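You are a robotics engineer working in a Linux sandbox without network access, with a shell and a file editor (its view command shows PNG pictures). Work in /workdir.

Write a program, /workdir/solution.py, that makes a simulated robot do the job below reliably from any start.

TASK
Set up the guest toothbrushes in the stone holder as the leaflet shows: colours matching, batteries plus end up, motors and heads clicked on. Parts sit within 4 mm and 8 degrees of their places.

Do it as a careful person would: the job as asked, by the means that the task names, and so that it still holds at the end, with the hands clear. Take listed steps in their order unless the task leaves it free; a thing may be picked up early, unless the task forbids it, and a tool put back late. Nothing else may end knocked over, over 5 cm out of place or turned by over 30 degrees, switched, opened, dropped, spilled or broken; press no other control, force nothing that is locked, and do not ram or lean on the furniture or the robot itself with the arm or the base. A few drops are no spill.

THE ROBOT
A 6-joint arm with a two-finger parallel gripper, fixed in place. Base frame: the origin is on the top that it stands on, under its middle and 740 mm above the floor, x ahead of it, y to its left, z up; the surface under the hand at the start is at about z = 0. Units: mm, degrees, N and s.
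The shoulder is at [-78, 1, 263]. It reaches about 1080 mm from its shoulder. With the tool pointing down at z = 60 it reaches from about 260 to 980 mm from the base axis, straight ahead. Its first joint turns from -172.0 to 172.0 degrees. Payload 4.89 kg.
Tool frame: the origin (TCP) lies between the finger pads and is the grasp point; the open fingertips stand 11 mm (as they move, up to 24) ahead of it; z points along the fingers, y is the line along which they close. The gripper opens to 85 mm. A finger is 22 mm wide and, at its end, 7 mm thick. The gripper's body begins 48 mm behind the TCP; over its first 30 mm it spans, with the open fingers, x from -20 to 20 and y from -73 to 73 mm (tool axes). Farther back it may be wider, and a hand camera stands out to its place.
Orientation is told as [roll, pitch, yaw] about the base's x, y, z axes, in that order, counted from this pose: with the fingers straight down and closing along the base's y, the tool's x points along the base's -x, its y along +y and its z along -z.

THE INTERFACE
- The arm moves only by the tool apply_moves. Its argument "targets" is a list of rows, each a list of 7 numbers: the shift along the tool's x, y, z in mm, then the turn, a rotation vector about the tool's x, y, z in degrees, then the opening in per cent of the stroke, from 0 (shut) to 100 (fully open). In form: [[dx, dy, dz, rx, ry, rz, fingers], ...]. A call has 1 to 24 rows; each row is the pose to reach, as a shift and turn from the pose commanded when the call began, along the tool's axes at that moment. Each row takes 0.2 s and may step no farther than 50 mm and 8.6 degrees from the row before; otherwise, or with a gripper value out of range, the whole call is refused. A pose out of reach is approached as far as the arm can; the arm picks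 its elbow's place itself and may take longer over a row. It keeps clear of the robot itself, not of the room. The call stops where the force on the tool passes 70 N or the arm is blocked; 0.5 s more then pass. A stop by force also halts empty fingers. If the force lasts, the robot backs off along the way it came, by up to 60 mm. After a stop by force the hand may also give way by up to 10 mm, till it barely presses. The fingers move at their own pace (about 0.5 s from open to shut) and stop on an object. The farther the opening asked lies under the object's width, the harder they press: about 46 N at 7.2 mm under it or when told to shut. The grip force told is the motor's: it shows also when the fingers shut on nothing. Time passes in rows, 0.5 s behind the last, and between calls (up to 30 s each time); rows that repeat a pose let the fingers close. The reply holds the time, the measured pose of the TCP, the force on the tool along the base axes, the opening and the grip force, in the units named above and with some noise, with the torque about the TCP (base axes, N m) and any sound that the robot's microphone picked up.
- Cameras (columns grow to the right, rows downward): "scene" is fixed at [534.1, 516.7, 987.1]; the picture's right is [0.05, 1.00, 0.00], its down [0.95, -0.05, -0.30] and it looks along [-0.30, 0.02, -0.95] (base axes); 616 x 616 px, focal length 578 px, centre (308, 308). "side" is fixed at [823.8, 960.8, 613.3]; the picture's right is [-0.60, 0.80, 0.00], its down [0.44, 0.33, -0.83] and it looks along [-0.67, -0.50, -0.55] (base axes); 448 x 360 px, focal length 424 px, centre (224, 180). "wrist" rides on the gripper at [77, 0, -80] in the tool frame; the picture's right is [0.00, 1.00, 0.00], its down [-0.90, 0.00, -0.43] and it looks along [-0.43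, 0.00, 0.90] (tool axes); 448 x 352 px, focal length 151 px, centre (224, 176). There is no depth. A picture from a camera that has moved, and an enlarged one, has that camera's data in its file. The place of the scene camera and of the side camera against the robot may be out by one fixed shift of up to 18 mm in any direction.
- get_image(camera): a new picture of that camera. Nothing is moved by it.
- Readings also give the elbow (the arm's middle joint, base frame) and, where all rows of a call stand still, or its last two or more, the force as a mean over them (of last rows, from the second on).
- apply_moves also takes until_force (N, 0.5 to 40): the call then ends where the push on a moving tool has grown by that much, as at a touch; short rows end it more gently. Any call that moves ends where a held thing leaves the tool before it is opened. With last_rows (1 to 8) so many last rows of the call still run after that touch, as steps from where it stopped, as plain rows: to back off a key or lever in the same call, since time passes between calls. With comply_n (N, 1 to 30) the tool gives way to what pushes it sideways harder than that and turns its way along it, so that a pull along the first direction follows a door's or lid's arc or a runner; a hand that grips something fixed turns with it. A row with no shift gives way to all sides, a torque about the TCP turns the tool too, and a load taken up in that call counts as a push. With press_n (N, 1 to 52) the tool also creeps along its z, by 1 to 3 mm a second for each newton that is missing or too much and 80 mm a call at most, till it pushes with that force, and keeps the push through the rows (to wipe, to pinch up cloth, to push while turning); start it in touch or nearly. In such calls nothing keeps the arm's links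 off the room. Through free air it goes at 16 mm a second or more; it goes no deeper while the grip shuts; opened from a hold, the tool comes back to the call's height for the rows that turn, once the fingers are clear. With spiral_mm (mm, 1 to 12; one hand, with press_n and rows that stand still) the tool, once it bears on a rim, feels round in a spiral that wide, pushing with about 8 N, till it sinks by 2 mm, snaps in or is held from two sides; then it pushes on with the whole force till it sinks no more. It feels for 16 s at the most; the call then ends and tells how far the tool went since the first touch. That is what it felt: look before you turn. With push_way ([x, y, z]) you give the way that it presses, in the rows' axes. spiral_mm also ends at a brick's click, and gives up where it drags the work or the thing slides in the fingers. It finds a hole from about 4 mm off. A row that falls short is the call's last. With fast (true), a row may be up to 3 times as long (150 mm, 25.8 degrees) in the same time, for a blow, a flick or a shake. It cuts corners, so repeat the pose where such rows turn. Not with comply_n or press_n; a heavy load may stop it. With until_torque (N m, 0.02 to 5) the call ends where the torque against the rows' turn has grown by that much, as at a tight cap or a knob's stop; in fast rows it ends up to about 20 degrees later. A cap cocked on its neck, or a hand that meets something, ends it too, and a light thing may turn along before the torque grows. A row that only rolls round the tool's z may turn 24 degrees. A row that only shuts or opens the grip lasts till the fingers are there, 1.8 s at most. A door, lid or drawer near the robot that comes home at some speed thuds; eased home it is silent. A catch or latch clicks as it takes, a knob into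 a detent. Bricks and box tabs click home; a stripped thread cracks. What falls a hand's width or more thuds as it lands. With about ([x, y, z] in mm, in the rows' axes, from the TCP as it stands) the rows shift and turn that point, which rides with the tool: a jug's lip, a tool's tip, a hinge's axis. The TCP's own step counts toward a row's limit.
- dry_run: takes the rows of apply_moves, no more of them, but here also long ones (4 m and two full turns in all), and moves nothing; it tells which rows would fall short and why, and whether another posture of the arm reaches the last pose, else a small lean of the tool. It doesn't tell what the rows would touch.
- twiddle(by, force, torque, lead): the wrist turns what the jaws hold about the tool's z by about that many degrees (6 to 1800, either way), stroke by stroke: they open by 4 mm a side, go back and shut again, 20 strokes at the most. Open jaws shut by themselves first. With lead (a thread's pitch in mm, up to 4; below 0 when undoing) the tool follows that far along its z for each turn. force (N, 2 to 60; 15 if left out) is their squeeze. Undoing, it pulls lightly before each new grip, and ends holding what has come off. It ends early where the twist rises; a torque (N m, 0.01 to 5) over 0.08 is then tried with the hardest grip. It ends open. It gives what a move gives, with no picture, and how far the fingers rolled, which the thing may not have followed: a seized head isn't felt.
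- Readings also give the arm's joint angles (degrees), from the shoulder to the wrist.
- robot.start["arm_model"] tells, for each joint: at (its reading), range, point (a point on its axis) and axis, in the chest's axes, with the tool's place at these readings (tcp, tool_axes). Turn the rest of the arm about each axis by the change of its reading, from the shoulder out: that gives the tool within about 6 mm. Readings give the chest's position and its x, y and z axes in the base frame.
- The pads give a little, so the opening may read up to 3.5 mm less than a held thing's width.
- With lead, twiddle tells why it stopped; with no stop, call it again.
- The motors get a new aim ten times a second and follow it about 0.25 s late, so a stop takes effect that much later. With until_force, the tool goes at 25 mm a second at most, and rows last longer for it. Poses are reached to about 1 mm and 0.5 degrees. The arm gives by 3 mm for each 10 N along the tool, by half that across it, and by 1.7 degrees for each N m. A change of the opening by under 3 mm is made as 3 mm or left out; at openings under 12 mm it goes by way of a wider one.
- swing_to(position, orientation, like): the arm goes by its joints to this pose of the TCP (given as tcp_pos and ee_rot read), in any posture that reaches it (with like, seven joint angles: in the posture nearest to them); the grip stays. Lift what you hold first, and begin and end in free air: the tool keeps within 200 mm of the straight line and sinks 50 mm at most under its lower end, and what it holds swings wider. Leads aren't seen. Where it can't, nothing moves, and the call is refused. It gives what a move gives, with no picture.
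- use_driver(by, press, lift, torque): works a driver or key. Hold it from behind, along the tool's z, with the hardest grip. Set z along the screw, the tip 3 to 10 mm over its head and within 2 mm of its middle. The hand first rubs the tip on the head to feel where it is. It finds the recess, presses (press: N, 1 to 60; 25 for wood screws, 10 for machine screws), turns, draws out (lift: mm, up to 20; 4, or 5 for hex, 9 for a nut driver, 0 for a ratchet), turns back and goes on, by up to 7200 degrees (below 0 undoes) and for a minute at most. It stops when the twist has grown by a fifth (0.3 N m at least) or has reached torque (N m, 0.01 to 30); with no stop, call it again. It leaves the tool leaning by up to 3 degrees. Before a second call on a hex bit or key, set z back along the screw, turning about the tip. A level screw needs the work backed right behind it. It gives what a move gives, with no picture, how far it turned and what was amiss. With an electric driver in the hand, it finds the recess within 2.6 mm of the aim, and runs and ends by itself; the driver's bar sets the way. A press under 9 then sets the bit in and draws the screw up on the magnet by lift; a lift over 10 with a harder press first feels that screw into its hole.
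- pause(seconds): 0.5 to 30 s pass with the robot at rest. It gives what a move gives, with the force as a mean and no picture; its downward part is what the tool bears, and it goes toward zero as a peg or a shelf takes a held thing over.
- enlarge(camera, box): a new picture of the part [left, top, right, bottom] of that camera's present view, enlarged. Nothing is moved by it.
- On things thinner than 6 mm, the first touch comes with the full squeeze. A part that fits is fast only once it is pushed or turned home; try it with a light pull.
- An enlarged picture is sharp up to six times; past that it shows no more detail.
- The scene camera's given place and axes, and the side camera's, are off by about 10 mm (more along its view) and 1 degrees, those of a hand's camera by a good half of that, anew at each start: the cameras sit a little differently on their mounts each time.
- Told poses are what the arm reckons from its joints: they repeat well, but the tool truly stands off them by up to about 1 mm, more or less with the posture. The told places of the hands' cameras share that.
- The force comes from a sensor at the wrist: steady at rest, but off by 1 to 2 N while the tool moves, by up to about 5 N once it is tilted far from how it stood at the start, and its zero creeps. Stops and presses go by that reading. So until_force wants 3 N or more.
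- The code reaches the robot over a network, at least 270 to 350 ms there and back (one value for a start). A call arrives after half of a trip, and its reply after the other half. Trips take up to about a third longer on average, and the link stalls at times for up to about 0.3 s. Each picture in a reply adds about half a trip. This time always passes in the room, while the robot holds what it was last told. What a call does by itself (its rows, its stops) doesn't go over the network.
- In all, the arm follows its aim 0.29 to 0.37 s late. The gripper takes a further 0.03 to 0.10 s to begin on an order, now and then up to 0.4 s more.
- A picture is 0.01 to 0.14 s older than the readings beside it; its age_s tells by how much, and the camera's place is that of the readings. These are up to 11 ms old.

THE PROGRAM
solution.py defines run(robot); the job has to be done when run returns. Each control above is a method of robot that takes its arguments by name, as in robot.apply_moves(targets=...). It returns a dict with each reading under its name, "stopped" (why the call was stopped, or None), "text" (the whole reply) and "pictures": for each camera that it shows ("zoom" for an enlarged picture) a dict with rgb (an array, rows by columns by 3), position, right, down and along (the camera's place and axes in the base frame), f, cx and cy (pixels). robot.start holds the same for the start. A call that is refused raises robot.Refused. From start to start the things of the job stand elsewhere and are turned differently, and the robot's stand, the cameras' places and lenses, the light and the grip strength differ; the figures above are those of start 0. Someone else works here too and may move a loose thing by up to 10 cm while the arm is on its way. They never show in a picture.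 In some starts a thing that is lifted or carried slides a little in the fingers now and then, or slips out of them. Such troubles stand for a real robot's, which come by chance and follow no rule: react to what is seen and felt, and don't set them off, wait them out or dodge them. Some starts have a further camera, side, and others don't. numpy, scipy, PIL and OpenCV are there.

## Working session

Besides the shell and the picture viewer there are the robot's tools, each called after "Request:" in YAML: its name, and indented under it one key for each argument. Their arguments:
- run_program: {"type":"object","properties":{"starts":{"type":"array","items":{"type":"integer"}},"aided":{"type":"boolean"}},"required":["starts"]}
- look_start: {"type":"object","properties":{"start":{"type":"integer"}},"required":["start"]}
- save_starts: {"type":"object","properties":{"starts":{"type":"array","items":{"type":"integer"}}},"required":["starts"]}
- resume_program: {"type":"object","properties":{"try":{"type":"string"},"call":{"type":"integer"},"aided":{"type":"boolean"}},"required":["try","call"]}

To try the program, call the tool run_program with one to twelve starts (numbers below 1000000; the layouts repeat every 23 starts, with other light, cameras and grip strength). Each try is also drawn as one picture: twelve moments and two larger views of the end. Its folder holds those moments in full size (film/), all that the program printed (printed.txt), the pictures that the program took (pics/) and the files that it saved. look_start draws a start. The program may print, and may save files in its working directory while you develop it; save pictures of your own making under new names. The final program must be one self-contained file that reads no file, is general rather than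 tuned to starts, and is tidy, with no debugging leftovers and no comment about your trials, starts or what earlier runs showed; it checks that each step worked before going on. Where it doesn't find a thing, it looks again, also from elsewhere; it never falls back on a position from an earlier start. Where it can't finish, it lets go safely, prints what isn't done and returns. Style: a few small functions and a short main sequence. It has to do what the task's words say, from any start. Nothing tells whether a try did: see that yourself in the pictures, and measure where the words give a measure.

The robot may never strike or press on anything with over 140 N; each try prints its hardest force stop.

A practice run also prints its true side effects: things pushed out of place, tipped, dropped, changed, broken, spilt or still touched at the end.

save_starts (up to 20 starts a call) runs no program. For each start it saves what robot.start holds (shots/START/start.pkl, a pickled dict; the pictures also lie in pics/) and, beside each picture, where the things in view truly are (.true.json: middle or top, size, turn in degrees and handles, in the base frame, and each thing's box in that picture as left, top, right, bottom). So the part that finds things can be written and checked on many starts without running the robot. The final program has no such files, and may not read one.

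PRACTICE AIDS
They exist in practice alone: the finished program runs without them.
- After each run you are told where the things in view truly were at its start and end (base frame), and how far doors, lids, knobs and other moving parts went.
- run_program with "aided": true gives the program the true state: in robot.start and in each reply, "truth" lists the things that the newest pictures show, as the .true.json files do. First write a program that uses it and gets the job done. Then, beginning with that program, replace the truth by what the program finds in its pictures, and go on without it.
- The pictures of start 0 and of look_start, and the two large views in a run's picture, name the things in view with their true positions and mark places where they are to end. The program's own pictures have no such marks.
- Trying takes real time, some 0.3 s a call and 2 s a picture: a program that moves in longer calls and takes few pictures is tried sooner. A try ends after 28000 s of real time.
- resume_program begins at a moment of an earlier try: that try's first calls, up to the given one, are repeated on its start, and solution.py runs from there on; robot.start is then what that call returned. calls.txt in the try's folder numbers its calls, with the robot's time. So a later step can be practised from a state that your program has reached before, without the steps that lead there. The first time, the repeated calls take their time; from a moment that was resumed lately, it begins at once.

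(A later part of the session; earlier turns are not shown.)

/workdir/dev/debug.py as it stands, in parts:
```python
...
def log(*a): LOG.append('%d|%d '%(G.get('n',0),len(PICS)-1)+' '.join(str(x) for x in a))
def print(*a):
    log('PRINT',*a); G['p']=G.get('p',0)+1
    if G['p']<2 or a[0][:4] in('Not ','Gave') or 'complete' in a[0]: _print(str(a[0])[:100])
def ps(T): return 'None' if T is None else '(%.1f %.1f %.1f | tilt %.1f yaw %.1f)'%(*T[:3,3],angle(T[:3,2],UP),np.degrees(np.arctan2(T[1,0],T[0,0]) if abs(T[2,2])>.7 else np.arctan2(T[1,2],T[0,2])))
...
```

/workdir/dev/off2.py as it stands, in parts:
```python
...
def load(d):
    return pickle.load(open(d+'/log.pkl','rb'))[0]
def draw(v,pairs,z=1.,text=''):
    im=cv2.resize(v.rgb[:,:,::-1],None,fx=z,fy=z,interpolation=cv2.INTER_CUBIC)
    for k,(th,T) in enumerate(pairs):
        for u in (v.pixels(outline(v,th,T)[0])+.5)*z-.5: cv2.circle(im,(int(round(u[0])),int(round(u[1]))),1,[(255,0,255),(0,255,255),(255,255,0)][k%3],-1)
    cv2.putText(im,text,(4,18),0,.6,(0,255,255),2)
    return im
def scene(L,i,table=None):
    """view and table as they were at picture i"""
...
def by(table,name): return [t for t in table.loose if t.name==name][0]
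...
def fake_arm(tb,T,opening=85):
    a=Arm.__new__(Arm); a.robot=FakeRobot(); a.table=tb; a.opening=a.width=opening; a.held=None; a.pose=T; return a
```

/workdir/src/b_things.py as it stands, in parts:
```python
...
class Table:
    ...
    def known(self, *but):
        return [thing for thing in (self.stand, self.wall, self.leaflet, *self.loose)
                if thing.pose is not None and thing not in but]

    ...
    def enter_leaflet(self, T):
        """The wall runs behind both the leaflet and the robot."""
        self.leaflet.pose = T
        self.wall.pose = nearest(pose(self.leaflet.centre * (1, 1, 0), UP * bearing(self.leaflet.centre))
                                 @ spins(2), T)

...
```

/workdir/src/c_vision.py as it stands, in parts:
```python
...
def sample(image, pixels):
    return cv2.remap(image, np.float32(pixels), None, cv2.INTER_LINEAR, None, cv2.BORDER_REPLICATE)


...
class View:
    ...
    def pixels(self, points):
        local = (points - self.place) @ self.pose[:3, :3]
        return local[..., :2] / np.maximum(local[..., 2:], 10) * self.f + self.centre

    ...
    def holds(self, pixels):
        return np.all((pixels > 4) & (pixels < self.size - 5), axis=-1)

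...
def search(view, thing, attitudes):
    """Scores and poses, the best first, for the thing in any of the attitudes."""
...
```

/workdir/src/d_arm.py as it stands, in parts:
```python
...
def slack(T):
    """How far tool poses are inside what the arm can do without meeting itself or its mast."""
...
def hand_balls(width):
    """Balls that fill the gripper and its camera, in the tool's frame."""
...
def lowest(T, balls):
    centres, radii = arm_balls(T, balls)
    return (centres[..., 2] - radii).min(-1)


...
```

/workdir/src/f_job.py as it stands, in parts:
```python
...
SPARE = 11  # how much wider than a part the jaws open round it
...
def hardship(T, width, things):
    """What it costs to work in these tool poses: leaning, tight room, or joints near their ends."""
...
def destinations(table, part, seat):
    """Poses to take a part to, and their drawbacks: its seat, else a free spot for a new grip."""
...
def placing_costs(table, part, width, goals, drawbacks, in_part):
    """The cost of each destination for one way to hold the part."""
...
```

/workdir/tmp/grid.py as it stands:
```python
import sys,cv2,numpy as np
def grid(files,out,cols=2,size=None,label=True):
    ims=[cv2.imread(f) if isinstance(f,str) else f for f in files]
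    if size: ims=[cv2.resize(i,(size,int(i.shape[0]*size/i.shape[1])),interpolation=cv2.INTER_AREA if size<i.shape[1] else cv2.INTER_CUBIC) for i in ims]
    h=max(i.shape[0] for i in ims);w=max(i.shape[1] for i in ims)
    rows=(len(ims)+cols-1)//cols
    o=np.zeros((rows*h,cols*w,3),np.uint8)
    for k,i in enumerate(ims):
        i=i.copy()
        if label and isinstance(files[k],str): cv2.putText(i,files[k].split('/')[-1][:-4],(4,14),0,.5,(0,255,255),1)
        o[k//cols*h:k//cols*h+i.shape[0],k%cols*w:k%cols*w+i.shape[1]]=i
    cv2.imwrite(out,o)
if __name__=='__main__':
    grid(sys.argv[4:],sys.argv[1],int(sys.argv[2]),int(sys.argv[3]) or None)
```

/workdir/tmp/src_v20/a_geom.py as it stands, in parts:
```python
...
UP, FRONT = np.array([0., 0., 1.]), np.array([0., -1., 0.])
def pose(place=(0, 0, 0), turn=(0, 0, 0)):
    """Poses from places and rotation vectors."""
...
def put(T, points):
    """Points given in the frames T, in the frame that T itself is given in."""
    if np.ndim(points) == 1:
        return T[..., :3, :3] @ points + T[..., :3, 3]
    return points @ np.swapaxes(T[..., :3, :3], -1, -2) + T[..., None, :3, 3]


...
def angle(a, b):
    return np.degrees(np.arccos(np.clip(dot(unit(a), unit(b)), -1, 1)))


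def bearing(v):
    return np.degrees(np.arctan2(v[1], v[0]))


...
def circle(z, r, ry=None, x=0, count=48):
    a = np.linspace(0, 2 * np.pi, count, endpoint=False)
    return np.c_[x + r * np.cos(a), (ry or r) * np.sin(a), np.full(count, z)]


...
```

```bash
cd /workdir && ls runs/023_start7; grep -n -i "inject\|shove\|no room" runs/023_start7/log.txt | head -20; cat tmp/showlog.py
```

```text
calls.txt
film
film.png
log.pkl
log.txt
pics
printed.txt
solution.py
30:122|46 INJECT orange handle f 0.30 (125.2 440.4 44.4 | tilt 0.0 yaw -0.7) [143.4 208.5  44.4]
132:558|139 INJECT toothpaste f 0.88 (229.6 645.6 74.3 | tilt 2.7 yaw 10.2) [45.6 -0.1 74.3]
139:580|146 SHOVE toothpaste (216.1 651.5 46.1 | tilt 89.3 yaw 173.6) [109.6 621.9  61.9] [147.5 657.4  61.9]
143:602|151 PRINT The toothpaste: there is no room to grip or push it.
146:611|154 PRINT The toothpaste: there is no room to grip or push it.
149:621|157 PRINT The toothpaste: there is no room to grip or push it.
152:629|160 PRINT The toothpaste: there is no room to grip or push it.
155:637|163 PRINT The toothpaste: there is no room to grip or push it.
158:646|166 PRINT The toothpaste: there is no room to grip or push it.
161:654|169 PRINT The toothpaste: there is no room to grip or push it.
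164:662|172 PRINT The toothpaste: there is no room to grip or push it.
167:670|175 PRINT The toothpaste: there is no room to grip or push it.
170:678|178 PRINT The toothpaste: there is no room to grip or push it.
173:688|181 PRINT The toothpaste: there is no room to grip or push it.
176:697|184 PRINT The toothpaste: there is no room to grip or push it.
179:707|187 PRINT The toothpaste: there is no room to grip or push it.
182:715|190 PRINT The toothpaste: there is no room to grip or push it.
185:725|193 PRINT The toothpaste: there is no room to grip or push it.
188:735|196 PRINT The toothpaste: there is no room to grip or push it.
191:745|199 PRINT The toothpaste: there is no room to grip or push it.
import sys,pickle,cv2
sys.path.insert(0,'tmp')
from grid import grid
L=pickle.load(open(sys.argv[1]+'/log.pkl','rb'))[0]
idx=eval(sys.argv[2]); cols=int(sys.argv[3]); size=int(sys.argv[4]) if len(sys.argv)>4 else None
ims=[]
for i in idx:
    im=cv2.imdecode(L[i]['rgb'],1)[:,:,::-1].copy(); cv2.putText(im,f"{i} {L[i]['tag']}",(4,14),0,.5,(0,255,255),1); ims.append(im)
grid(ims,'tmp/a.png',cols,size)
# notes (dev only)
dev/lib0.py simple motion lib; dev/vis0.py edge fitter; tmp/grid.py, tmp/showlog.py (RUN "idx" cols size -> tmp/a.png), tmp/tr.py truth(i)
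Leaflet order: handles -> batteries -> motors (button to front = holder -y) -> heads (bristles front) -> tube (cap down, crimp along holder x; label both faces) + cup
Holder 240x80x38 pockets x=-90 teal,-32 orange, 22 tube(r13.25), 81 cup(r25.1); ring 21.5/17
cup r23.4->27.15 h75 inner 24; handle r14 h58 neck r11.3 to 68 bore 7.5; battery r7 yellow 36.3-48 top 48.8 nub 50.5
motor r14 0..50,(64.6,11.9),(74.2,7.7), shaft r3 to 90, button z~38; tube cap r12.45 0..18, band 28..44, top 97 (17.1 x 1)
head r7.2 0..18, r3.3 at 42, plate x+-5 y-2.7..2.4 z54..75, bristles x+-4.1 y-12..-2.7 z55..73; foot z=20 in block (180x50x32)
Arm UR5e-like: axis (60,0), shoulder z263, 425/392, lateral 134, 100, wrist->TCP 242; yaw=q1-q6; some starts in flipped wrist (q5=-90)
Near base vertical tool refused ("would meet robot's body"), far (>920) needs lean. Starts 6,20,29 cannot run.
Motion: steps <1mm ignored; long moves err ~0.5-1mm (commanded==measured afterwards), 2mm moves err 0.15, pure z moves lateral err 0.15. tip ahead of TCP = 11+sqrt(57.5^2-(w/2-5.7)^2)-44
Seats: handle foot z=8, battery foot z=38 (drops in, loose). until_force stop text: 'the force on the tool changed by as much as was asked' (then relaxes)
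```

```bash
cd /workdir; sed -n 128,146p runs/023_start7/log.txt; cat dev/off2.py; cat tmp/t2.py; cat dev/debug.py
```

```text
543|137 PLAN toothpaste h 73 lean 20 room 20.0 20.0 goal (253.2 644.8 22.0 | tilt 0.0 yaw -1.8)
546|138  track toothpaste (83.9 642.7 -0.0 | tilt 0.0 yaw 96.3) q0.84 err [-0.1 -0.3 -0.4] yaw 98.0 tilt 0
548|139  track toothpaste (83.9 642.3 -0.0 | tilt 0.0 yaw 96.2) q0.83 err [-0.1 -0.7 -0.4] yaw 98.0 tilt 0
556|139  took 11.2 25.1 [25.8 -0.2 81.8] [-20.    0.2 -53.7]
558|139 INJECT toothpaste f 0.88 (229.6 645.6 74.3 | tilt 2.7 yaw 10.2) [45.6 -0.1 74.3]
560|139 PRINT The toothpaste: it slipped out of the fingers.
564|140 inspect toothpaste False (253.2 644.8 22.0 | tilt 0.0 yaw 178.2) q0.34 err [ 85.2 -12.2  24.6] yaw 84.0 tilt 90
568|141 inspect toothpaste False (253.2 644.8 22.0 | tilt 0.0 yaw 178.2) q0.37 err [ 85.2 -12.2  24.6] yaw 84.0 tilt 90
572|143 recognise toothpaste (215.0 651.5 47.1 | tilt 88.4 yaw 173.5) 0.93 err [-1.2 -0.   2.5] yaw 84.0 tilt 90
579|145 inspect toothpaste True (216.1 651.5 46.1 | tilt 89.3 yaw 173.6) q0.94 err [-0.2 -0.1  0.7] yaw 84.0 tilt 90
580|146 PLAN none toothpaste
580|146 SHOVE toothpaste (216.1 651.5 46.1 | tilt 89.3 yaw 173.6) [109.6 621.9  61.9] [147.5 657.4  61.9]
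593|148 recognise toothpaste (207.9 625.2 44.4 | tilt 82.4 yaw 130.3) 0.81 err [-1.3 -3.1  4.8] yaw 44.0 tilt 76
601|150 inspect toothpaste True (210.8 630.9 34.2 | tilt 75.7 yaw 134.0) q0.96 err [ 0.1 -0.2  0.2] yaw 44.0 tilt 76
602|151 PLAN none toothpaste
602|151 PRINT The toothpaste: there is no room to grip or push it.
610|153 inspect toothpaste True (210.7 631.0 34.4 | tilt 75.7 yaw 133.9) q0.93 err [ 0.  -0.   0.4] yaw 44.0 tilt 76
611|154 PLAN none toothpaste
611|154 PRINT The toothpaste: there is no room to grip or push it.
import pickle,glob,sys,time,os
sys.path.insert(0,'tmp')
from grid import grid
for f in sorted(glob.glob('src/*.py')): exec(open(f).read())
np.set_printoptions(precision=2,suppress=True,linewidth=200)
def load(d):
    return pickle.load(open(d+'/log.pkl','rb'))[0]
def draw(v,pairs,z=1.,text=''):
    im=cv2.resize(v.rgb[:,:,::-1],None,fx=z,fy=z,interpolation=cv2.INTER_CUBIC)
    for k,(th,T) in enumerate(pairs):
        for u in (v.pixels(outline(v,th,T)[0])+.5)*z-.5: cv2.circle(im,(int(round(u[0])),int(round(u[1]))),1,[(255,0,255),(0,255,255),(255,255,0)][k%3],-1)
    cv2.putText(im,text,(4,18),0,.6,(0,255,255),2)
    return im
def scene(L,i,table=None):
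    """view and table as they were at picture i"""
    l=dict(L[i]); l['rgb']=cv2.imdecode(l['rgb'],1)
    if table is None:
        table=Table()
        for t in (table.leaflet,*table.loose): t.pose=l['poses'].get(t.name)
        table.ground=[T[:2,3] for m in L[:i+1:3] for n,T in m['poses'].items() if n in [t.name for t in table.loose]]
    b=hand_balls(l['width']); b=b[norm(b[:,:3]-(84,0,-96),axis=1)>45]; b[:,:3]=put(l['tool'],b[:,:3])
    last=L[-1]
    return View(l,last['mount'],last['stone'],table.known(),b),table
def by(table,name): return [t for t in table.loose if t.name==name][0]
def ps(T): return 'None' if T is None else '(%.1f %.1f %.1f | tilt %.1f yaw %.1f)'%(*T[:3,3],angle(T[:3,2],UP),np.degrees(np.arctan2(T[1,0],T[0,0]) if abs(T[2,2])>.7 else np.arctan2(T[1,2],T[0,2])))
def raw(L,i,tb,mount=None,stone=None):
    l=dict(L[i]); l['rgb']=cv2.imdecode(l['rgb'],1)
    b=hand_balls(l['width']); b=b[norm(b[:,:3]-(84,0,-96),axis=1)>45]; b[:,:3]=put(l['tool'],b[:,:3])
    return View(l,pose() if mount is None else mount,np.median(l['rgb'][:200],axis=(0,1))/TABLE_TINT if stone is None else stone,tb.known(),b)
class FakeRobot:
    def dry_run(s,**k): return {}
def fake_arm(tb,T,opening=85):
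    a=Arm.__new__(Arm); a.robot=FakeRobot(); a.table=tb; a.opening=a.width=opening; a.held=None; a.pose=T; return a
exec(open('dev/off2.py').read())
def show(a,tb,p):
    t=time.time(); r=plan(a,tb,p,np.random.default_rng(0))
    return 'None' if r is None else 'h%d lean%.0f tilt%.0f->%.0f goal z%.0f %s %.1fs'%(r[0].height,angle(r[1][:3,2],-UP),angle((p.pose@r[1])[:3,2],-UP),angle((r[2]@r[1])[:3,2],-UP),r[2][2,3],'up' if r[2][2,2]>.9 else 'LYING',time.time()-t)
if __name__=='__main__':
  L=load('runs/017_start22'); v,tb=scene(L,158); p=by(tb,'toothpaste'); a=fake_arm(tb,L[156]['tool'],22); tb.enter_leaflet(tb.leaflet.pose)
  g,ip,goal=plan(a,tb,p,np.random.default_rng(0))
  a.pose=p.pose@ip; a.held=p; a.in_hand=inv(ip); a.width=10.8
  t=time.time(); r=a.route(a.pose,raised(goal,41)@ip); print(time.time()-t,[x[::8,:3,3] for x in r])
  L=load('runs/017_start14'); v,tb=scene(L,82); p=by(tb,'teal motor'); a=fake_arm(tb,L[82]['tool'],25); tb.enter_leaflet(tb.leaflet.pose)
  print(show(a,tb,p))
  by(tb,'teal motor').pose=tb.seats(p)[0]
  for name in ('orange motor','teal head','toothpaste','cup','orange handle','battery for the orange handle'):
    p=by(tb,name); keep=p.pose; s=tb.free_spot(p); b=bearing(s-SHOULDER)
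    for k,T in enumerate(p.lying()[:2]):
      for yaw in (0,45,90,180,-90):
        p.pose=pose(s,UP*(b+yaw))@T@pose(-p.middle*UP); p.pose=raised(p.pose,-put(p.pose,p.corners)[:,2].min()); print(name,k,yaw,show(a,tb,p),flush=True)
    if not p.symmetry: p.pose=pose(s)@pose(p.size*UP,(180,0,0)); print(name,'inverted',show(a,tb,p))
    p.pose=keep


# ---- development logging
import pickle, time, traceback
LOG=[]; PICS=[]; CALLS=[]; G={}; _print=print; T0=time.time(); np.set_printoptions(precision=1,suppress=True,linewidth=200)
def log(*a): LOG.append('%d|%d '%(G.get('n',0),len(PICS)-1)+' '.join(str(x) for x in a))
def print(*a):
    log('PRINT',*a); G['p']=G.get('p',0)+1
    if G['p']<2 or a[0][:4] in('Not ','Gave') or 'complete' in a[0]: _print(str(a[0])[:100])
def ps(T): return 'None' if T is None else '(%.1f %.1f %.1f | tilt %.1f yaw %.1f)'%(*T[:3,3],angle(T[:3,2],UP),np.degrees(np.arctan2(T[1,0],T[0,0]) if abs(T[2,2])>.7 else np.arctan2(T[1,2],T[0,2])))
class Spy:
    def __init__(s,r): s.r=r; s.start=r.start; s.Refused=r.Refused
    def __getattr__(s,k):
        def call(**kw):
            o=getattr(s.r,k)(**kw); G['n']=G.get('n',0)+1; G['last']=o; CALLS.append((k,kw,{a:b for a,b in o.items() if a not in('pictures','text','truth')}))
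            if o.get('stopped') or o.get('heard') or 'press_n' in kw: log(' stop',str(o.get('stopped'))[:90].replace('the force on the tool changed by as much as was asked; the commanded','touch'),o.get('heard'),o.get('tcp_pos'),o.get('contact_force'),o.get('gripper_width'))
            for key in o:
                if 'short' in key or 'out of reach' in key: log(' SHORT',k,o[key][:110])
            for p in (o.get('pictures') or {}).values():
                e=G['eye']; PICS.append(dict(p,rgb=cv2.imencode('.png',p['rgb'])[1],tag=G.get('tag',''),tool=e.arm.pose,width=e.arm.width,mount=e.mount,stone=e.stone,truth=o.get('truth'),held=e.arm.held and e.arm.held.name,poses={t.name:t.pose for t in e.table.known()},fits=[]))
            return o
        return call
def wrap(owner,name,after):
    f=getattr(owner,name) if owner else globals()[name]
    def g(*a,**k):
        old=G.get('tag'); G['tag']=name if name!='fit' else old
        try: r=f(*a,**k)
        finally: G['tag']=old
        after(r,*a,**k); return r
    setattr(owner,name,g) if owner else globals().__setitem__(name,g)
def tru(t):
    if t.pose is None or not PICS[-1]['truth']: return ''
    c=[x for x in PICS[-1]['truth'] if x['name'].split()[-1]==('battery' if t.name[0]=='b' else t.name.split()[-1])]
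    if not c: return ''
    x=min(c,key=lambda x:norm(x['centre']-t.centre)); return 'err %s yaw %s tilt %s'%(t.centre-x['centre'],x['yaw'],x['tilt'])
def a_fit(r,views,t,*a,**k):
    G['q']=r[1]; G.setdefault('qs',[]).append(int(r[1]*100))
    if t.name!='leaflet': PICS[-1]['fits'].append((t.name,)+r)
wrap(None,'fit',a_fit)
wrap(Eye,'__init__',lambda r,e,*a: G.update(eye=e))
def a_rec(r,e,v,t,*a,**k):
    if G.get('qs') and G.get('rec')!=len(PICS): log('recognise',t.name,ps(t.pose),max([f[2] for f in PICS[-1]['fits']]+[0]).__round__(2),tru(t)) if PICS[-1]['tag']=='recognise' else 0
    G['rec']=len(PICS)
wrap(Eye,'recognise',a_rec)
wrap(Eye,'get_bearings',lambda r,e: log('bearings',ps(e.table.holder.pose),ps(e.table.leaflet.pose),e.mount[:3,3],turn_of(e.mount),e.stone,'q%.2f'%G['q']))
wrap(Eye,'inspect',lambda r,e,t: log('inspect',t.name,r,ps(t.pose),'q%.2f'%G['q'],tru(t)))
wrap(Eye,'track',lambda r,e,t: log(' track',t.name,ps(t.pose),'q%.2f'%G['q'],tru(t)))
wrap(Eye,'review',lambda r,*a: r and log('review: moved'))
wrap(Eye,'measure_held',lambda r,e: log(' held shift %.1f'%r,e.arm.in_hand[:3,3],e.arm.in_hand[:3,2]*57.3,e.arm.width,G['qs'][-15::5],max(G['qs'][-5 if e.arm.grip.taper else -15:]),tru(e.arm.held)))
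wrap(None,'plan',lambda r,arm,tb,p,*a: log('PLAN none',p.name) if r is None else log('PLAN',p.name,'h',r[0].height,'lean %.0f'%angle(r[1][:3,2],-UP),'room %.1f %.1f'%(clearance(p.pose@r[1],hand_balls(r[0].width+SPARE),tb.known(p)),clearance(r[2]@r[1],hand_balls(r[0].width+SPARE),tb.known(p,p.base))),'goal',ps(r[2])))
wrap(None,'take',lambda r,a,*x: log(' took',a.width,G['last']['grip_force'],a.in_hand[:3,3],a.in_hand[:3,2]*57.3))
wrap(None,'press',lambda r,a,p,*x: log(' pressed',p.pressed,a.push,ps(p.pose)))
wrap(None,'plan_shove',lambda r,tb,p: log('SHOVE',p.name,ps(p.pose),r[0][:3,3],r[1][:3,3]))
wrap(Eye,'measure',lambda r,e,v,t,*a: G.update(q=r[1]))
_lg=let_go
def let_go(a): log(' let go',ps(a.held.pose),G['last']['contact_force']); _lg(a)
_run=run
def run(robot):
    try: _run(Spy(robot))
    except Exception: log(traceback.format_exc()); _print(traceback.format_exc()[-500:])
    log('cpu %.0f wall %.0f'%(time.process_time(),time.time()-T0))
    open('log.txt','w').write('\n'.join(LOG)+'\n'); pickle.dump((PICS,CALLS),open('log.pkl','wb'))
```

```bash
cd /workdir && python3 tmp/showlog.py runs/023_start7 "[143,144,145,148,149,150]" 3 448
```

```text
(no output)
```

View /workdir/tmp/a.png

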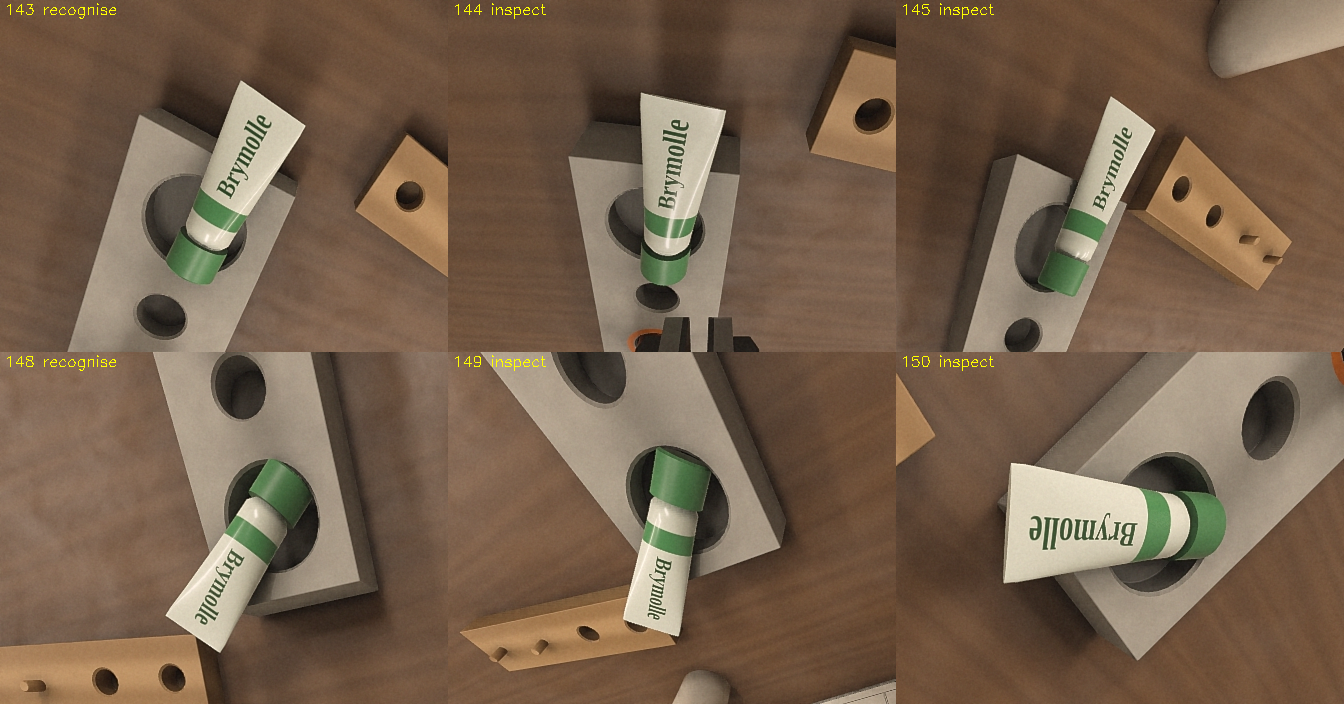

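```bash
cd /workdir && grep -n "orange head" runs/023_start15/log.txt | cut -c1-190 | sed -n 1,70p | grep -v track
```

```text
11:47|22 recognise orange head None 0 
16:53|28 recognise orange head (126.4 804.8 20.1 | tilt 0.1 yaw 104.3) 0.93 err [ 0.8  0.4 -0.9] yaw 104.0 tilt 0
179:731|180 inspect orange head True (126.1 804.7 20.0 | tilt 0.1 yaw 103.4) q0.89 err [ 0.4  0.3 -1. ] yaw 104.0 tilt 0
180:733|181 PLAN orange head h 63 lean 0 room 20.0 20.0 goal (359.6 622.3 140.0 | tilt 0.0 yaw 151.4)
184:748|183 INJECT orange head f 0.22 (167.3 769.8 45.7 | tilt 0.1 yaw 103.2) [207.6 -37.5  45.7]
185:750|183 PRINT The orange head: it slipped out of the fingers.
186:755|185 recognise orange head (192.7 766.8 9.1 | tilt 91.8 yaw 0.1) 0.88 err [-0.2  0.8  2.3] yaw -90.0 tilt 94
187:761|187 inspect orange head True (192.3 766.5 9.1 | tilt 94.1 yaw -0.3) q0.84 err [-0.6  0.2  0.9] yaw -90.0 tilt 94
188:763|188 PLAN orange head h 17 lean 90 room 18.2 19.6 goal (168.3 541.0 7.1 | tilt 90.0 yaw 31.0)
195:795|194 inspect orange head True (167.5 541.3 8.7 | tilt 94.2 yaw 30.3) q0.86 err [-0.4 -0.   0.4] yaw -60.0 tilt 94
196:797|195 PLAN orange head h 17 lean 90 room 20.0 19.4 goal (168.3 541.0 7.1 | tilt 90.0 yaw 31.0)
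203:824|201 inspect orange head True (168.4 541.1 8.6 | tilt 94.3 yaw 30.5) q0.86 err [-0.6 -0.2  0.2] yaw -59.0 tilt 94
204:826|202 PLAN orange head h 17 lean 90 room 20.0 19.5 goal (168.3 541.0 7.1 | tilt 90.0 yaw 31.0)
211:858|208 inspect orange head True (167.4 542.4 8.5 | tilt 94.0 yaw 30.5) q0.84 err [-0.6  0.3  0.3] yaw -59.0 tilt 94
212:860|209 PLAN orange head h 17 lean 90 room 20.0 19.4 goal (168.3 541.0 7.1 | tilt 90.0 yaw 31.0)
219:893|215 inspect orange head True (168.7 541.2 8.5 | tilt 94.1 yaw 31.0) q0.87 err [-0.6  0.3  0.3] yaw -59.0 tilt 94
220:895|216 PLAN orange head h 17 lean 90 room 20.0 19.4 goal (168.3 541.0 7.1 | tilt 90.0 yaw 31.0)
227:927|222 inspect orange head True (168.1 540.3 8.9 | tilt 94.2 yaw 31.5) q0.87 err [-0.3 -0.3  0.6] yaw -58.0 tilt 94
228:929|223 PLAN orange head h 17 lean 90 room 20.0 19.7 goal (168.3 541.0 7.1 | tilt 90.0 yaw 31.0)
235:959|229 inspect orange head True (168.0 541.5 8.5 | tilt 94.3 yaw 29.9) q0.86 err [-0.9  0.   0.2] yaw -60.0 tilt 94
236:961|230 PLAN orange head h 17 lean 90 room 20.0 19.5 goal (168.3 541.0 7.1 | tilt 90.0 yaw 31.0)
243:994|236 inspect orange head True (175.4 529.4 8.2 | tilt 96.1 yaw 33.1) q0.73 err [0.3 0.2 0. ] yaw 136.0 tilt 91
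244:995|237 PLAN none orange head
245:995|237 PRINT The orange head: there is no room to grip or push it.
246:1002|239 inspect orange head True (175.7 528.8 8.0 | tilt 91.5 yaw 35.0) q0.69 err [-0.3  1.1  3.1] yaw 136.0 tilt 91
247:1004|240 PLAN orange head h 17 lean 60 room 5.2 20.0 goal (200.0 540.0 0.0 | tilt 0.0 yaw 105.0)
252:1021|242 PRINT The orange head: it slipped out of the fingers.
253:1026|244 recognise orange head (166.9 537.5 8.7 | tilt 91.2 yaw 40.1) 0.95 err [0.7 0.1 1.8] yaw 120.0 tilt 91
254:1035|246 inspect orange head True (166.6 537.6 8.2 | tilt 91.7 yaw 40.2) q0.88 err [0.3 0.3 0.8] yaw 120.0 tilt 91
255:1037|247 PLAN orange head h 17 lean 50 room 16.7 20.0 goal (359.6 622.3 140.0 | tilt 0.0 yaw 151.4)
265:1082|254 inspect orange head True (359.3 622.9 140.1 | tilt 0.9 yaw 151.4) q0.88 err [-0.   0.7 -0.9] yaw 150.0 tilt 1
312:1308|305 inspect orange head True (359.6 622.4 140.2 | tilt 0.5 yaw 150.9) q0.89 err [ 0.   0.3 -0.8] yaw 150.0 tilt 0
```

```bash
cd /workdir && awk -F'|' '$1>=660 && $1<=900' runs/023_start8/log.txt | cut -c1-220 | grep -v track; tail -32 runs/023_start8/log.txt | cut -c1-160
```

```text
674|195  took 27.5 35.4 [-13.8  -0.   28.8] [ 43.9   0.1 -36.8]
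675|195  stop stopped in row 2: the held thing left the tool; the commanded pose is now the measured one None [200.5, 468.4, 77.0] [-1.2, 1.5, -1.8] 17.5
675|195 PRINT The orange motor: it slipped out of the fingers.
681|197 recognise orange motor (236.6 537.6 14.6 | tilt 90.7 yaw -126.3) 0.86 err [-0.4  0.6  0. ] yaw 145.0 tilt 91
689|199 inspect orange motor True (236.3 537.7 14.2 | tilt 90.9 yaw -126.4) q0.88 err [-0.7  0.7 -0.5] yaw 145.0 tilt 91
691|200 PLAN orange motor h 85 lean 90 room 20.0 20.0 goal (140.7 398.1 14.1 | tilt 90.0 yaw 29.1)
703|202  took 7.2 40.1 [-85.2   0.4  15.6] [57.3 -0.3  0.4]
705|202 INJECT orange motor f 0.28 (243.6 465.1 61.0 | tilt 91.0 yaw -126.5) [61.8 62.5 61. ]
707|202 PRINT The orange motor: it slipped out of the fingers.
712|204 recognise orange motor (163.4 534.0 14.4 | tilt 90.8 yaw -111.6) 0.88 err [-1.5  0.3 -0.2] yaw 159.0 tilt 91
720|206 inspect orange motor True (163.6 534.1 14.3 | tilt 90.5 yaw -111.5) q0.89 err [-1.4  0.4 -0.1] yaw 159.0 tilt 91
722|207 PLAN orange motor h 85 lean 90 room 20.0 20.0 goal (140.7 398.1 14.1 | tilt 90.0 yaw 29.1)
737|209  took 7.5 40.5 [-84.9   0.2  16.5] [57.3 -0.2 -0.2]
745|211  held shift 2.6 [-84.    0.5  14.1] [57.3 -0.1 -0.4] 7.5 [58, 50, 53] 58 err [2.2 0.7 2.3] yaw -61.0 tilt 91
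747|211  stop stopped in row 5: touch pos None [211.7, 442.7, 28.6] [-0.7, 0.4, -0.7] 7.5
747|211  let go (140.0 398.6 15.6 | tilt 90.0 yaw 29.0) [-0.7, 0.4, -0.7]
756|213 inspect orange motor True (135.1 402.1 14.1 | tilt 91.0 yaw 27.7) q0.85 err [ 0.2 -0.4 -0.7] yaw -62.0 tilt 91
758|214 PLAN orange motor h 20 lean 50 room 20.0 20.0 goal (180.0 420.0 0.0 | tilt 0.0 yaw 15.0)
771|216  took 27.5 35.2 [12.9  0.1 28.6] [-43.7  -0.3 -37. ]
778|218  held shift 1.0 [13.7  0.4 29. ] [-45.6  -0.3 -34.6] 27.5 [63, 46, 40] 63 err [-0.1  0.2  0.2] yaw -105.0 tilt 4
780|218  stop stopped in row 6: touch pos None [165.8, 417.6, 28.6] [-1.4, 2.5, -0.5] 27.5
780|218  let go (180.0 421.1 0.1 | tilt 0.3 yaw 15.3) [-1.4, 2.5, -0.5]
799|222 inspect orange motor True (178.4 420.1 0.0 | tilt 0.0 yaw -106.6) q0.82 err [-1.   0.3  0. ] yaw -107.0 tilt 0
801|223 PLAN orange motor h 45 lean 0 room 18.7 13.2 goal (325.4 386.6 66.0 | tilt 0.0 yaw 102.5)
815|225  took 27.2 40.4 [ 0.7 -0.4 57.5] [ -0.3   0.5 -57.3]
817|225  stop stopped in row 10: the held thing left the tool; the commanded pose is now the measured on None [224.3, 418.4, 116.5] [-0.6, 0.3, -0.6] 16.0
817|225 PRINT The orange motor: it slipped out of the fingers.
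822|227 recognise orange motor (219.0 455.5 0.0 | tilt 0.0 yaw -13.2) 0.9 err [-0.1 -0.9  0. ] yaw -76.0 tilt 0
849|233 inspect orange motor True (218.9 455.7 0.0 | tilt 0.0 yaw -75.1) q0.84 err [-0.6 -0.4  0. ] yaw -76.0 tilt 0
851|234 PLAN orange motor h 45 lean 0 room 20.0 13.2 goal (325.4 386.6 66.0 | tilt 0.0 yaw 102.5)
865|236  took 27.2 40.4 [-0.3  0.1 58.4] [ -0.   -0.1 -57.3]
867|236  stop stopped in row 5: the held thing left the tool; the commanded pose is now the measured one None [241.1, 447.3, 120.8] [-0.6, 0.6, -0.6] 18.8
867|236 PRINT The orange motor: the arm fell short (stopped in row 5: the held thing left the tool; the commanded pose is now the measured one).
868|236 PRINT While setting it down: it slipped out of the fingers.
874|238 recognise orange motor (229.6 461.5 14.7 | tilt 90.6 yaw -105.8) 0.91 err [-1.1  0.3  0.2] yaw -14.0 tilt 91
880|240 inspect orange motor True (229.3 461.6 14.4 | tilt 90.8 yaw -105.7) q0.91 err [-1.4  0.4 -0.2] yaw -14.0 tilt 91
882|241 PLAN orange motor h 20 lean 60 room 13.0 17.9 goal (180.0 420.0 0.0 | tilt 0.0 yaw 30.0)
898|243  took 27.5 35.4 [-16.1   0.1  26.3] [ 49.5  -0.4 -28.9]
1280|323 inspect toothpaste True (313.7 439.8 22.2 | tilt 0.1 yaw -78.5) q0.85 err [-0.3 -0.2 -0.2] yaw 102.0 tilt 0
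1289|325 inspect cup True (359.9 657.9 0.0 | tilt 0.0 yaw 3.6) q0.83 err [-0.1 -0.1 -0.5] yaw -5.0 tilt 0
1291|326 PLAN cup h 62 lean 0 room 20.0 20.0 goal (301.1 497.2 22.0 | tilt 0.0 yaw -2.7)
1296|327  track cup (359.7 658.3 0.0 | tilt 0.0 yaw 3.3) q0.84 err [-0.3  0.3 -0.5] yaw -5.0 tilt 0
1298|328  track cup (360.0 658.3 -0.0 | tilt 0.0 yaw 3.2) q0.81 err [ 0.   0.3 -0.5] yaw -5.0 tilt 0
1306|328  took 53.2 19.4 [ 0.6 -0.2 71.7] [ -0.2   0.2 -57.3]
1308|328 INJECT cup f 0.37 (346.5 608.0 57.0 | tilt 0.3 yaw 1.0) [179.6 -67.9  57. ]
1310|328 PRINT The cup: it slipped out of the fingers.
1316|330 recognise cup (346.1 608.3 0.0 | tilt 0.0 yaw 1.9) 0.85 err [ 0.1  0.3 -0.5] yaw -5.0 tilt 0
1322|332 inspect cup True (345.9 607.7 0.0 | tilt 0.0 yaw 3.5) q0.85 err [-0.1 -0.3 -0.5] yaw -5.0 tilt 0
1324|333 PLAN cup h 62 lean 0 room 20.0 20.0 goal (301.1 497.2 22.0 | tilt 0.0 yaw -17.7)
1329|334  track cup (346.2 607.6 0.0 | tilt 0.0 yaw 3.1) q0.87 err [ 0.2 -0.4 -0.5] yaw -5.0 tilt 0
1331|335  track cup (346.3 607.6 0.0 | tilt 0.0 yaw 2.9) q0.86 err [ 0.3 -0.4 -0.5] yaw -5.0 tilt 0
1339|335  took 52.0 19.6 [ 0.6  0.1 71.2] [  0.1  -0.1 -57.3]
1343|336  track holder (318.2 418.1 0.0 | tilt 0.0 yaw 102.3) q0.77 err [0.2 0.1 0. ] yaw 102.0 tilt 0
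1344|337  held shift 0.6 [ 1.1  0.  71. ] [ -0.1  -0.1 -57.3] 52.0 [86, 53, 30] 86 err [-0.6  0.5  0. ] yaw -26.0 tilt 0
1349|337  stop stopped in row 9: touch pos None [301.7, 496.4, 93.2] [-1.2, 0.3, 0.0] 52.0
1349|337  let go (301.3 497.4 22.2 | tilt 0.1 yaw -17.8) [-1.2, 0.3, 0.0]
1358|339 inspect cup True (300.9 496.8 22.0 | tilt 0.2 yaw -19.0) q0.93 err [-1.  -0.1 -0.5] yaw -26.0 tilt 0
1367|341 inspect teal motor True (337.2 329.3 66.2 | tilt 0.7 yaw 95.6) q0.73 err [ 0.2 -0.3  0.2] yaw 103.0 tilt 0
1369|342 PLAN teal motor h 45 lean 30 room 7.6 7.4 goal (336.9 329.2 66.0 | tilt 0.0 yaw 102.3)
1374|343  track teal motor (337.4 329.1 66.2 | tilt 0.7 yaw 96.9) q0.73 err [ 0.4 -0.6  0.2] yaw 103.0 tilt 0
1376|344  track teal motor (337.4 329.4 66.2 | tilt 0.7 yaw 98.9) q0.72 err [ 0.4 -0.3  0.2] yaw 103.0 tilt 0
1384|344  took 27.2 39.8 [-21.9   0.4  52.4] [ 28.6  -0.5 -49.6]
1385|344  let go (337.6 329.6 66.2 | tilt 0.2 yaw 102.3) [-1.9, 1.3, -1.0]
1400|347 inspect teal motor True (337.1 329.5 66.0 | tilt 0.4 yaw 106.1) q0.78 err [ 0.3 -0.1  0. ] yaw 106.0 tilt 0
1413|350 inspect orange motor True (325.3 387.1 65.9 | tilt 0.1 yaw 102.3) q0.81 err [-0.3  0.1 -0.1] yaw 102.0 tilt 0
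1419|352 inspect teal head True (336.9 329.8 139.8 | tilt 0.2 yaw 105.5) q0.84 err [ 0.3  0.3 -1.2] yaw 106.0 tilt 0
1425|354 inspect orange head True (325.1 386.9 140.5 | tilt 0.3 yaw 101.7) q0.92 err [-0.6  0.3 -0.5] yaw 102.0 tilt 0
1431|356 inspect toothpaste True (313.7 439.4 22.4 | tilt 0.4 yaw -76.9) q0.85 err [-0.4 -0.2  0. ] yaw 102.0 tilt 0
1432|356 PRINT The set is complete.
1432|356 cpu 272 wall 1825
```

```bash
cd /workdir && cat > tmp/t30.py <<'E'
exec(open('tmp/t2.py').read().split("if __name__")[0])
L=load('runs/023_start15'); v,tb=scene(L,195); p=by(tb,'orange head'); a=fake_arm(tb,L[195]['tool'],22); tb.enter_leaflet(tb.leaflet.pose)
print(ps(p.pose),p.pose)
for grip in p.grips:
    ip=holds(p,grip); c=hardship(p.pose@ip,grip.width+SPARE,tb.known(p)) if len(ip) else []
    goals,dr=destinations(tb,p,True)
    for T,cc in zip(ip,c):
        if cc<np.inf or angle(T[:3,2],-UP)<55:
            k=placing_costs(tb,p,grip.width,goals,dr,T)
            print(grip.height,'lean %.0f'%angle(T[:3,2],-UP),'acr %.2f'%(p.pose@T)[2,1],'c %.1f'%cc,'low %.1f'%lowest(p.pose@T,hand_balls(grip.width+SPARE)),'slack %.0f'%slack(p.pose@T),k[:24].min().round(1),k[24].round(1),k[25:].min().round(1), 'lowgoal %.1f'%lowest(goals[0]@T,hand_balls(grip.width+SPARE)))
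E
python3 tmp/t30.py | sort | head -50; cat tmp/yawerr.py
```

```text
 [  0.     0.     0.     1.  ]]
 [ -0.    -1.    -0.07   8.66]
 [ -0.86  -0.03   0.5  541.3 ]
(167.5 541.3 8.7 | tilt 94.2 yaw 30.3) [[  0.5   -0.07   0.86 167.53]
17 lean 105 acr -0.00 c 2.5 low 2.8 slack 28 inf inf 31.1 lowgoal -204.5
17 lean 105 acr 0.00 c 3.8 low 2.8 slack 41 inf inf 31.1 lowgoal -204.5
17 lean 50 acr -0.00 c inf low 3.5 slack 11 23.9 inf 43.3 lowgoal 1.9
17 lean 50 acr 0.00 c inf low 3.5 slack 53 inf inf 34.1 lowgoal -1.7
17 lean 60 acr 0.00 c 5.0 low 3.5 slack 55 inf inf 32.4 lowgoal -25.7
17 lean 75 acr -0.00 c 3.3 low 3.1 slack 20 inf inf 30.9 lowgoal -72.3
17 lean 75 acr 0.00 c 3.1 low 3.1 slack 54 inf inf 30.7 lowgoal -72.3
17 lean 90 acr -0.00 c 2.3 low 2.4 slack 24 inf inf 30.3 lowgoal -145.5
17 lean 90 acr 0.00 c 2.2 low 2.4 slack 48 inf inf 30.3 lowgoal -145.5
import re,glob,sys,numpy as np
D={}
for f in [f for p in sys.argv[1:] for f in glob.glob(f'runs/{p}*/log.txt')]:
    for l in open(f):
        m=re.search(r'inspect (.*) True \((\S+) (\S+) (\S+) \| tilt (\S+) yaw (\S+)\) q(\S+) err \[(.*)\] yaw (\S+) tilt (\S+)',l)
        if not m: continue
        n='battery' if m[1][0]=='b' else m[1].split()[-1]; z=float(m[4]); seat={'handle':8,'battery':38,'motor':66,'head':140,'toothpaste':22,'cup':22}.get(n,-9)
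        per=180 if n=='toothpaste' else 360
        D.setdefault((n,abs(z-seat)<4),[]).append([*map(float,m[8].split()),(float(m[6])-float(m[9])+per/2)%per-per/2,float(m[5])-float(m[10]),float(m[7])])
np.set_printoptions(precision=2,suppress=True)
for k in sorted(D):
    a=np.array(D[k]); print(k,len(a),'rms',np.sqrt((a[:,:5]**2).mean(0)),'max',abs(a[:,:5]).max(0),'q',a[:,5].min(),np.median(a[:,5]))
```

```bash
cd /workdir && cat > tmp/t31.py <<'E'
exec(open('dev/off2.py').read())
L=load('runs/023_start8'); ims=[]
for i in (340,341,345,346):
    v,tb=scene(L,i); p=by(tb,'teal motor'); T=L[342 if i<343 else 348]['poses']['teal motor']
    ims.append(draw(v,[(p,T)],1.5,str(i)))
grid(ims,'tmp/a.png',2,None)
E
python3 tmp/t31.py
```

```text
(no output)
```

View /workdir/tmp/a.png

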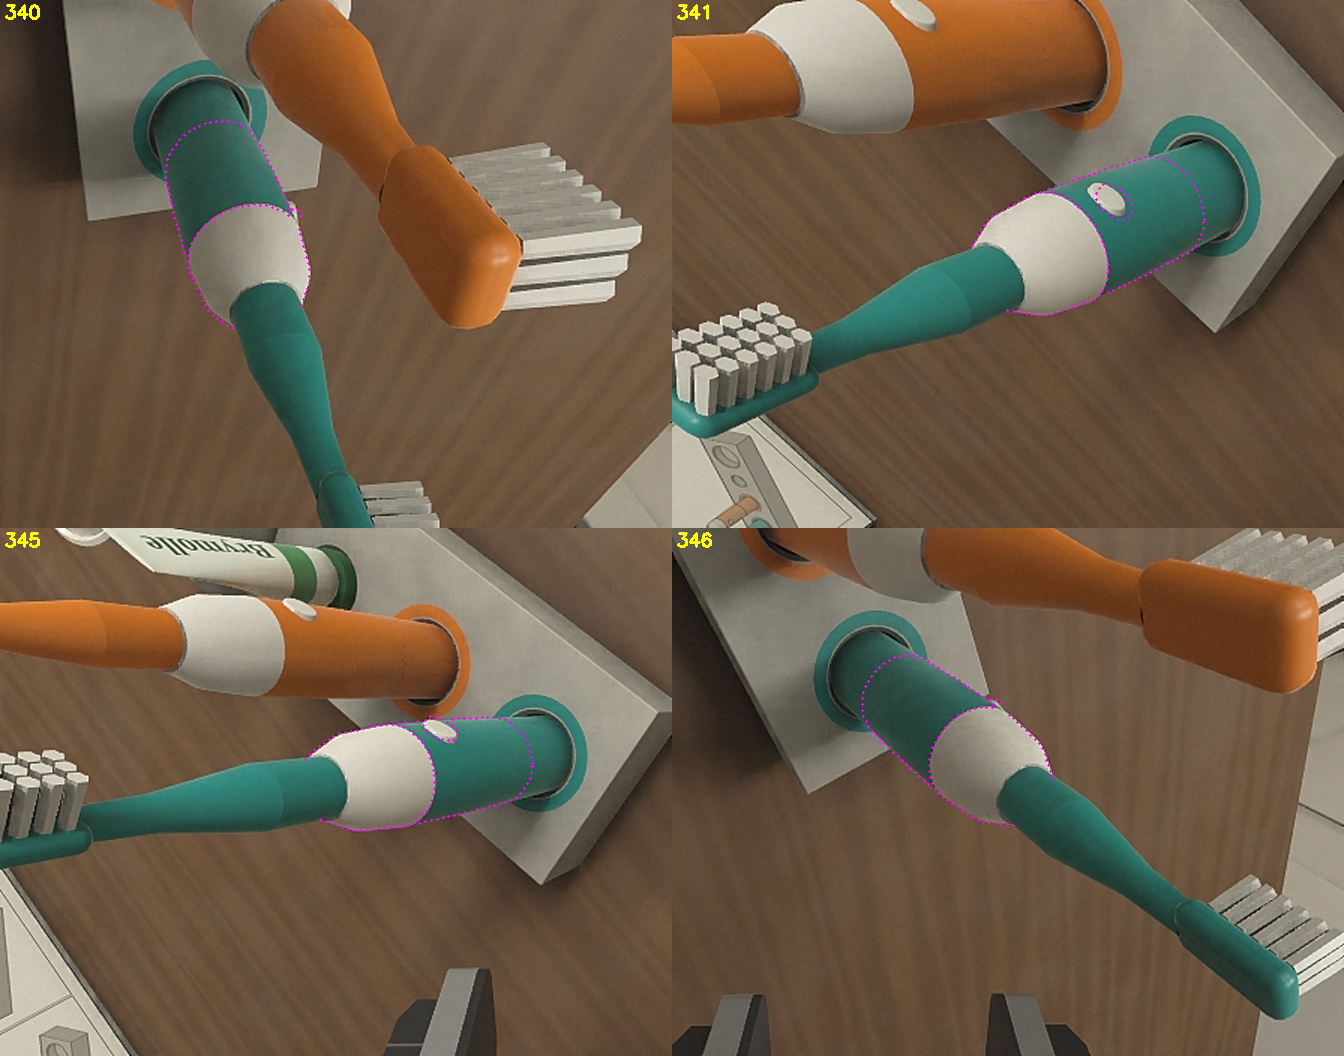

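```bash
cd /workdir && cat > tmp/t32.py <<'E'
exec(open('dev/off2.py').read())
import re
out=[]
for d in sorted(glob.glob('runs/023_*')+glob.glob('runs/020_*')+glob.glob('runs/019_*')):
    L=load(d)
    for l in open(d+'/log.txt'):
        m=re.search(r'\|(\d+) inspect (\w+ motor) True \((\S+) (\S+) (\S+) \| tilt (\S+) yaw (\S+)\) q(\S+) err \[(.*)\] yaw (\S+) tilt (\S+)',l)
        if not m or float(m[6])>5: continue
        i=int(m[1]); j=i
        while L[j]['tag']=='find_button': j-=1
        idx=list(range(j-1,i+1))
        T=L[i+1]['poses'].get(m[2]) if i+1<len(L) else None
        if T is None: continue
        pics=[dict(L[k],mount=L[-1]['mount'],stone=L[-1]['stone']) for k in idx]
        out.append((d,i,m[2],T,float(m[10]),pics))
pickle.dump(out,open('tmp/motors.pkl','wb')); print(len(out))
E
python3 tmp/t32.py; cat > tmp/t33.py <<'E'
exec(open('dev/off2.py').read())
D=pickle.load(open('tmp/motors.pkl','rb')); ims=[]
for d,i,name,T,yaw,pics in D[::2]:
    Tt=T@pose(turn=UP*(yaw-bearing(T[:,0])))
    for k in range(len(pics)):
        v,tb=scene(pics,k)
        cam=put(inv(Tt),v.place)-(0,-15,38)
        if angle(cam,FRONT)<55:
            X,Z=np.meshgrid(np.arange(-10,10.01,.125),np.arange(50,29.99,-.125))
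            P=np.dstack([X,0*X-15,Z]); im=sample(v.rgb,v.pixels(put(Tt,P.reshape(-1,3)).reshape(P.shape)))[:,:,::-1].copy()
            cv2.circle(im,(80,96),36,(255,0,255),1); cv2.putText(im,'%s %d,%d'%(d[-2:],bearing((-cam[1],cam[0])),90-angle(cam,UP)),(2,12),0,.45,(0,255,255),1); ims.append(im)
print(len(ims)); grid(ims[:48],'tmp/a.png',8,None)
E
python3 tmp/t33.py
```

```text
126
53
```

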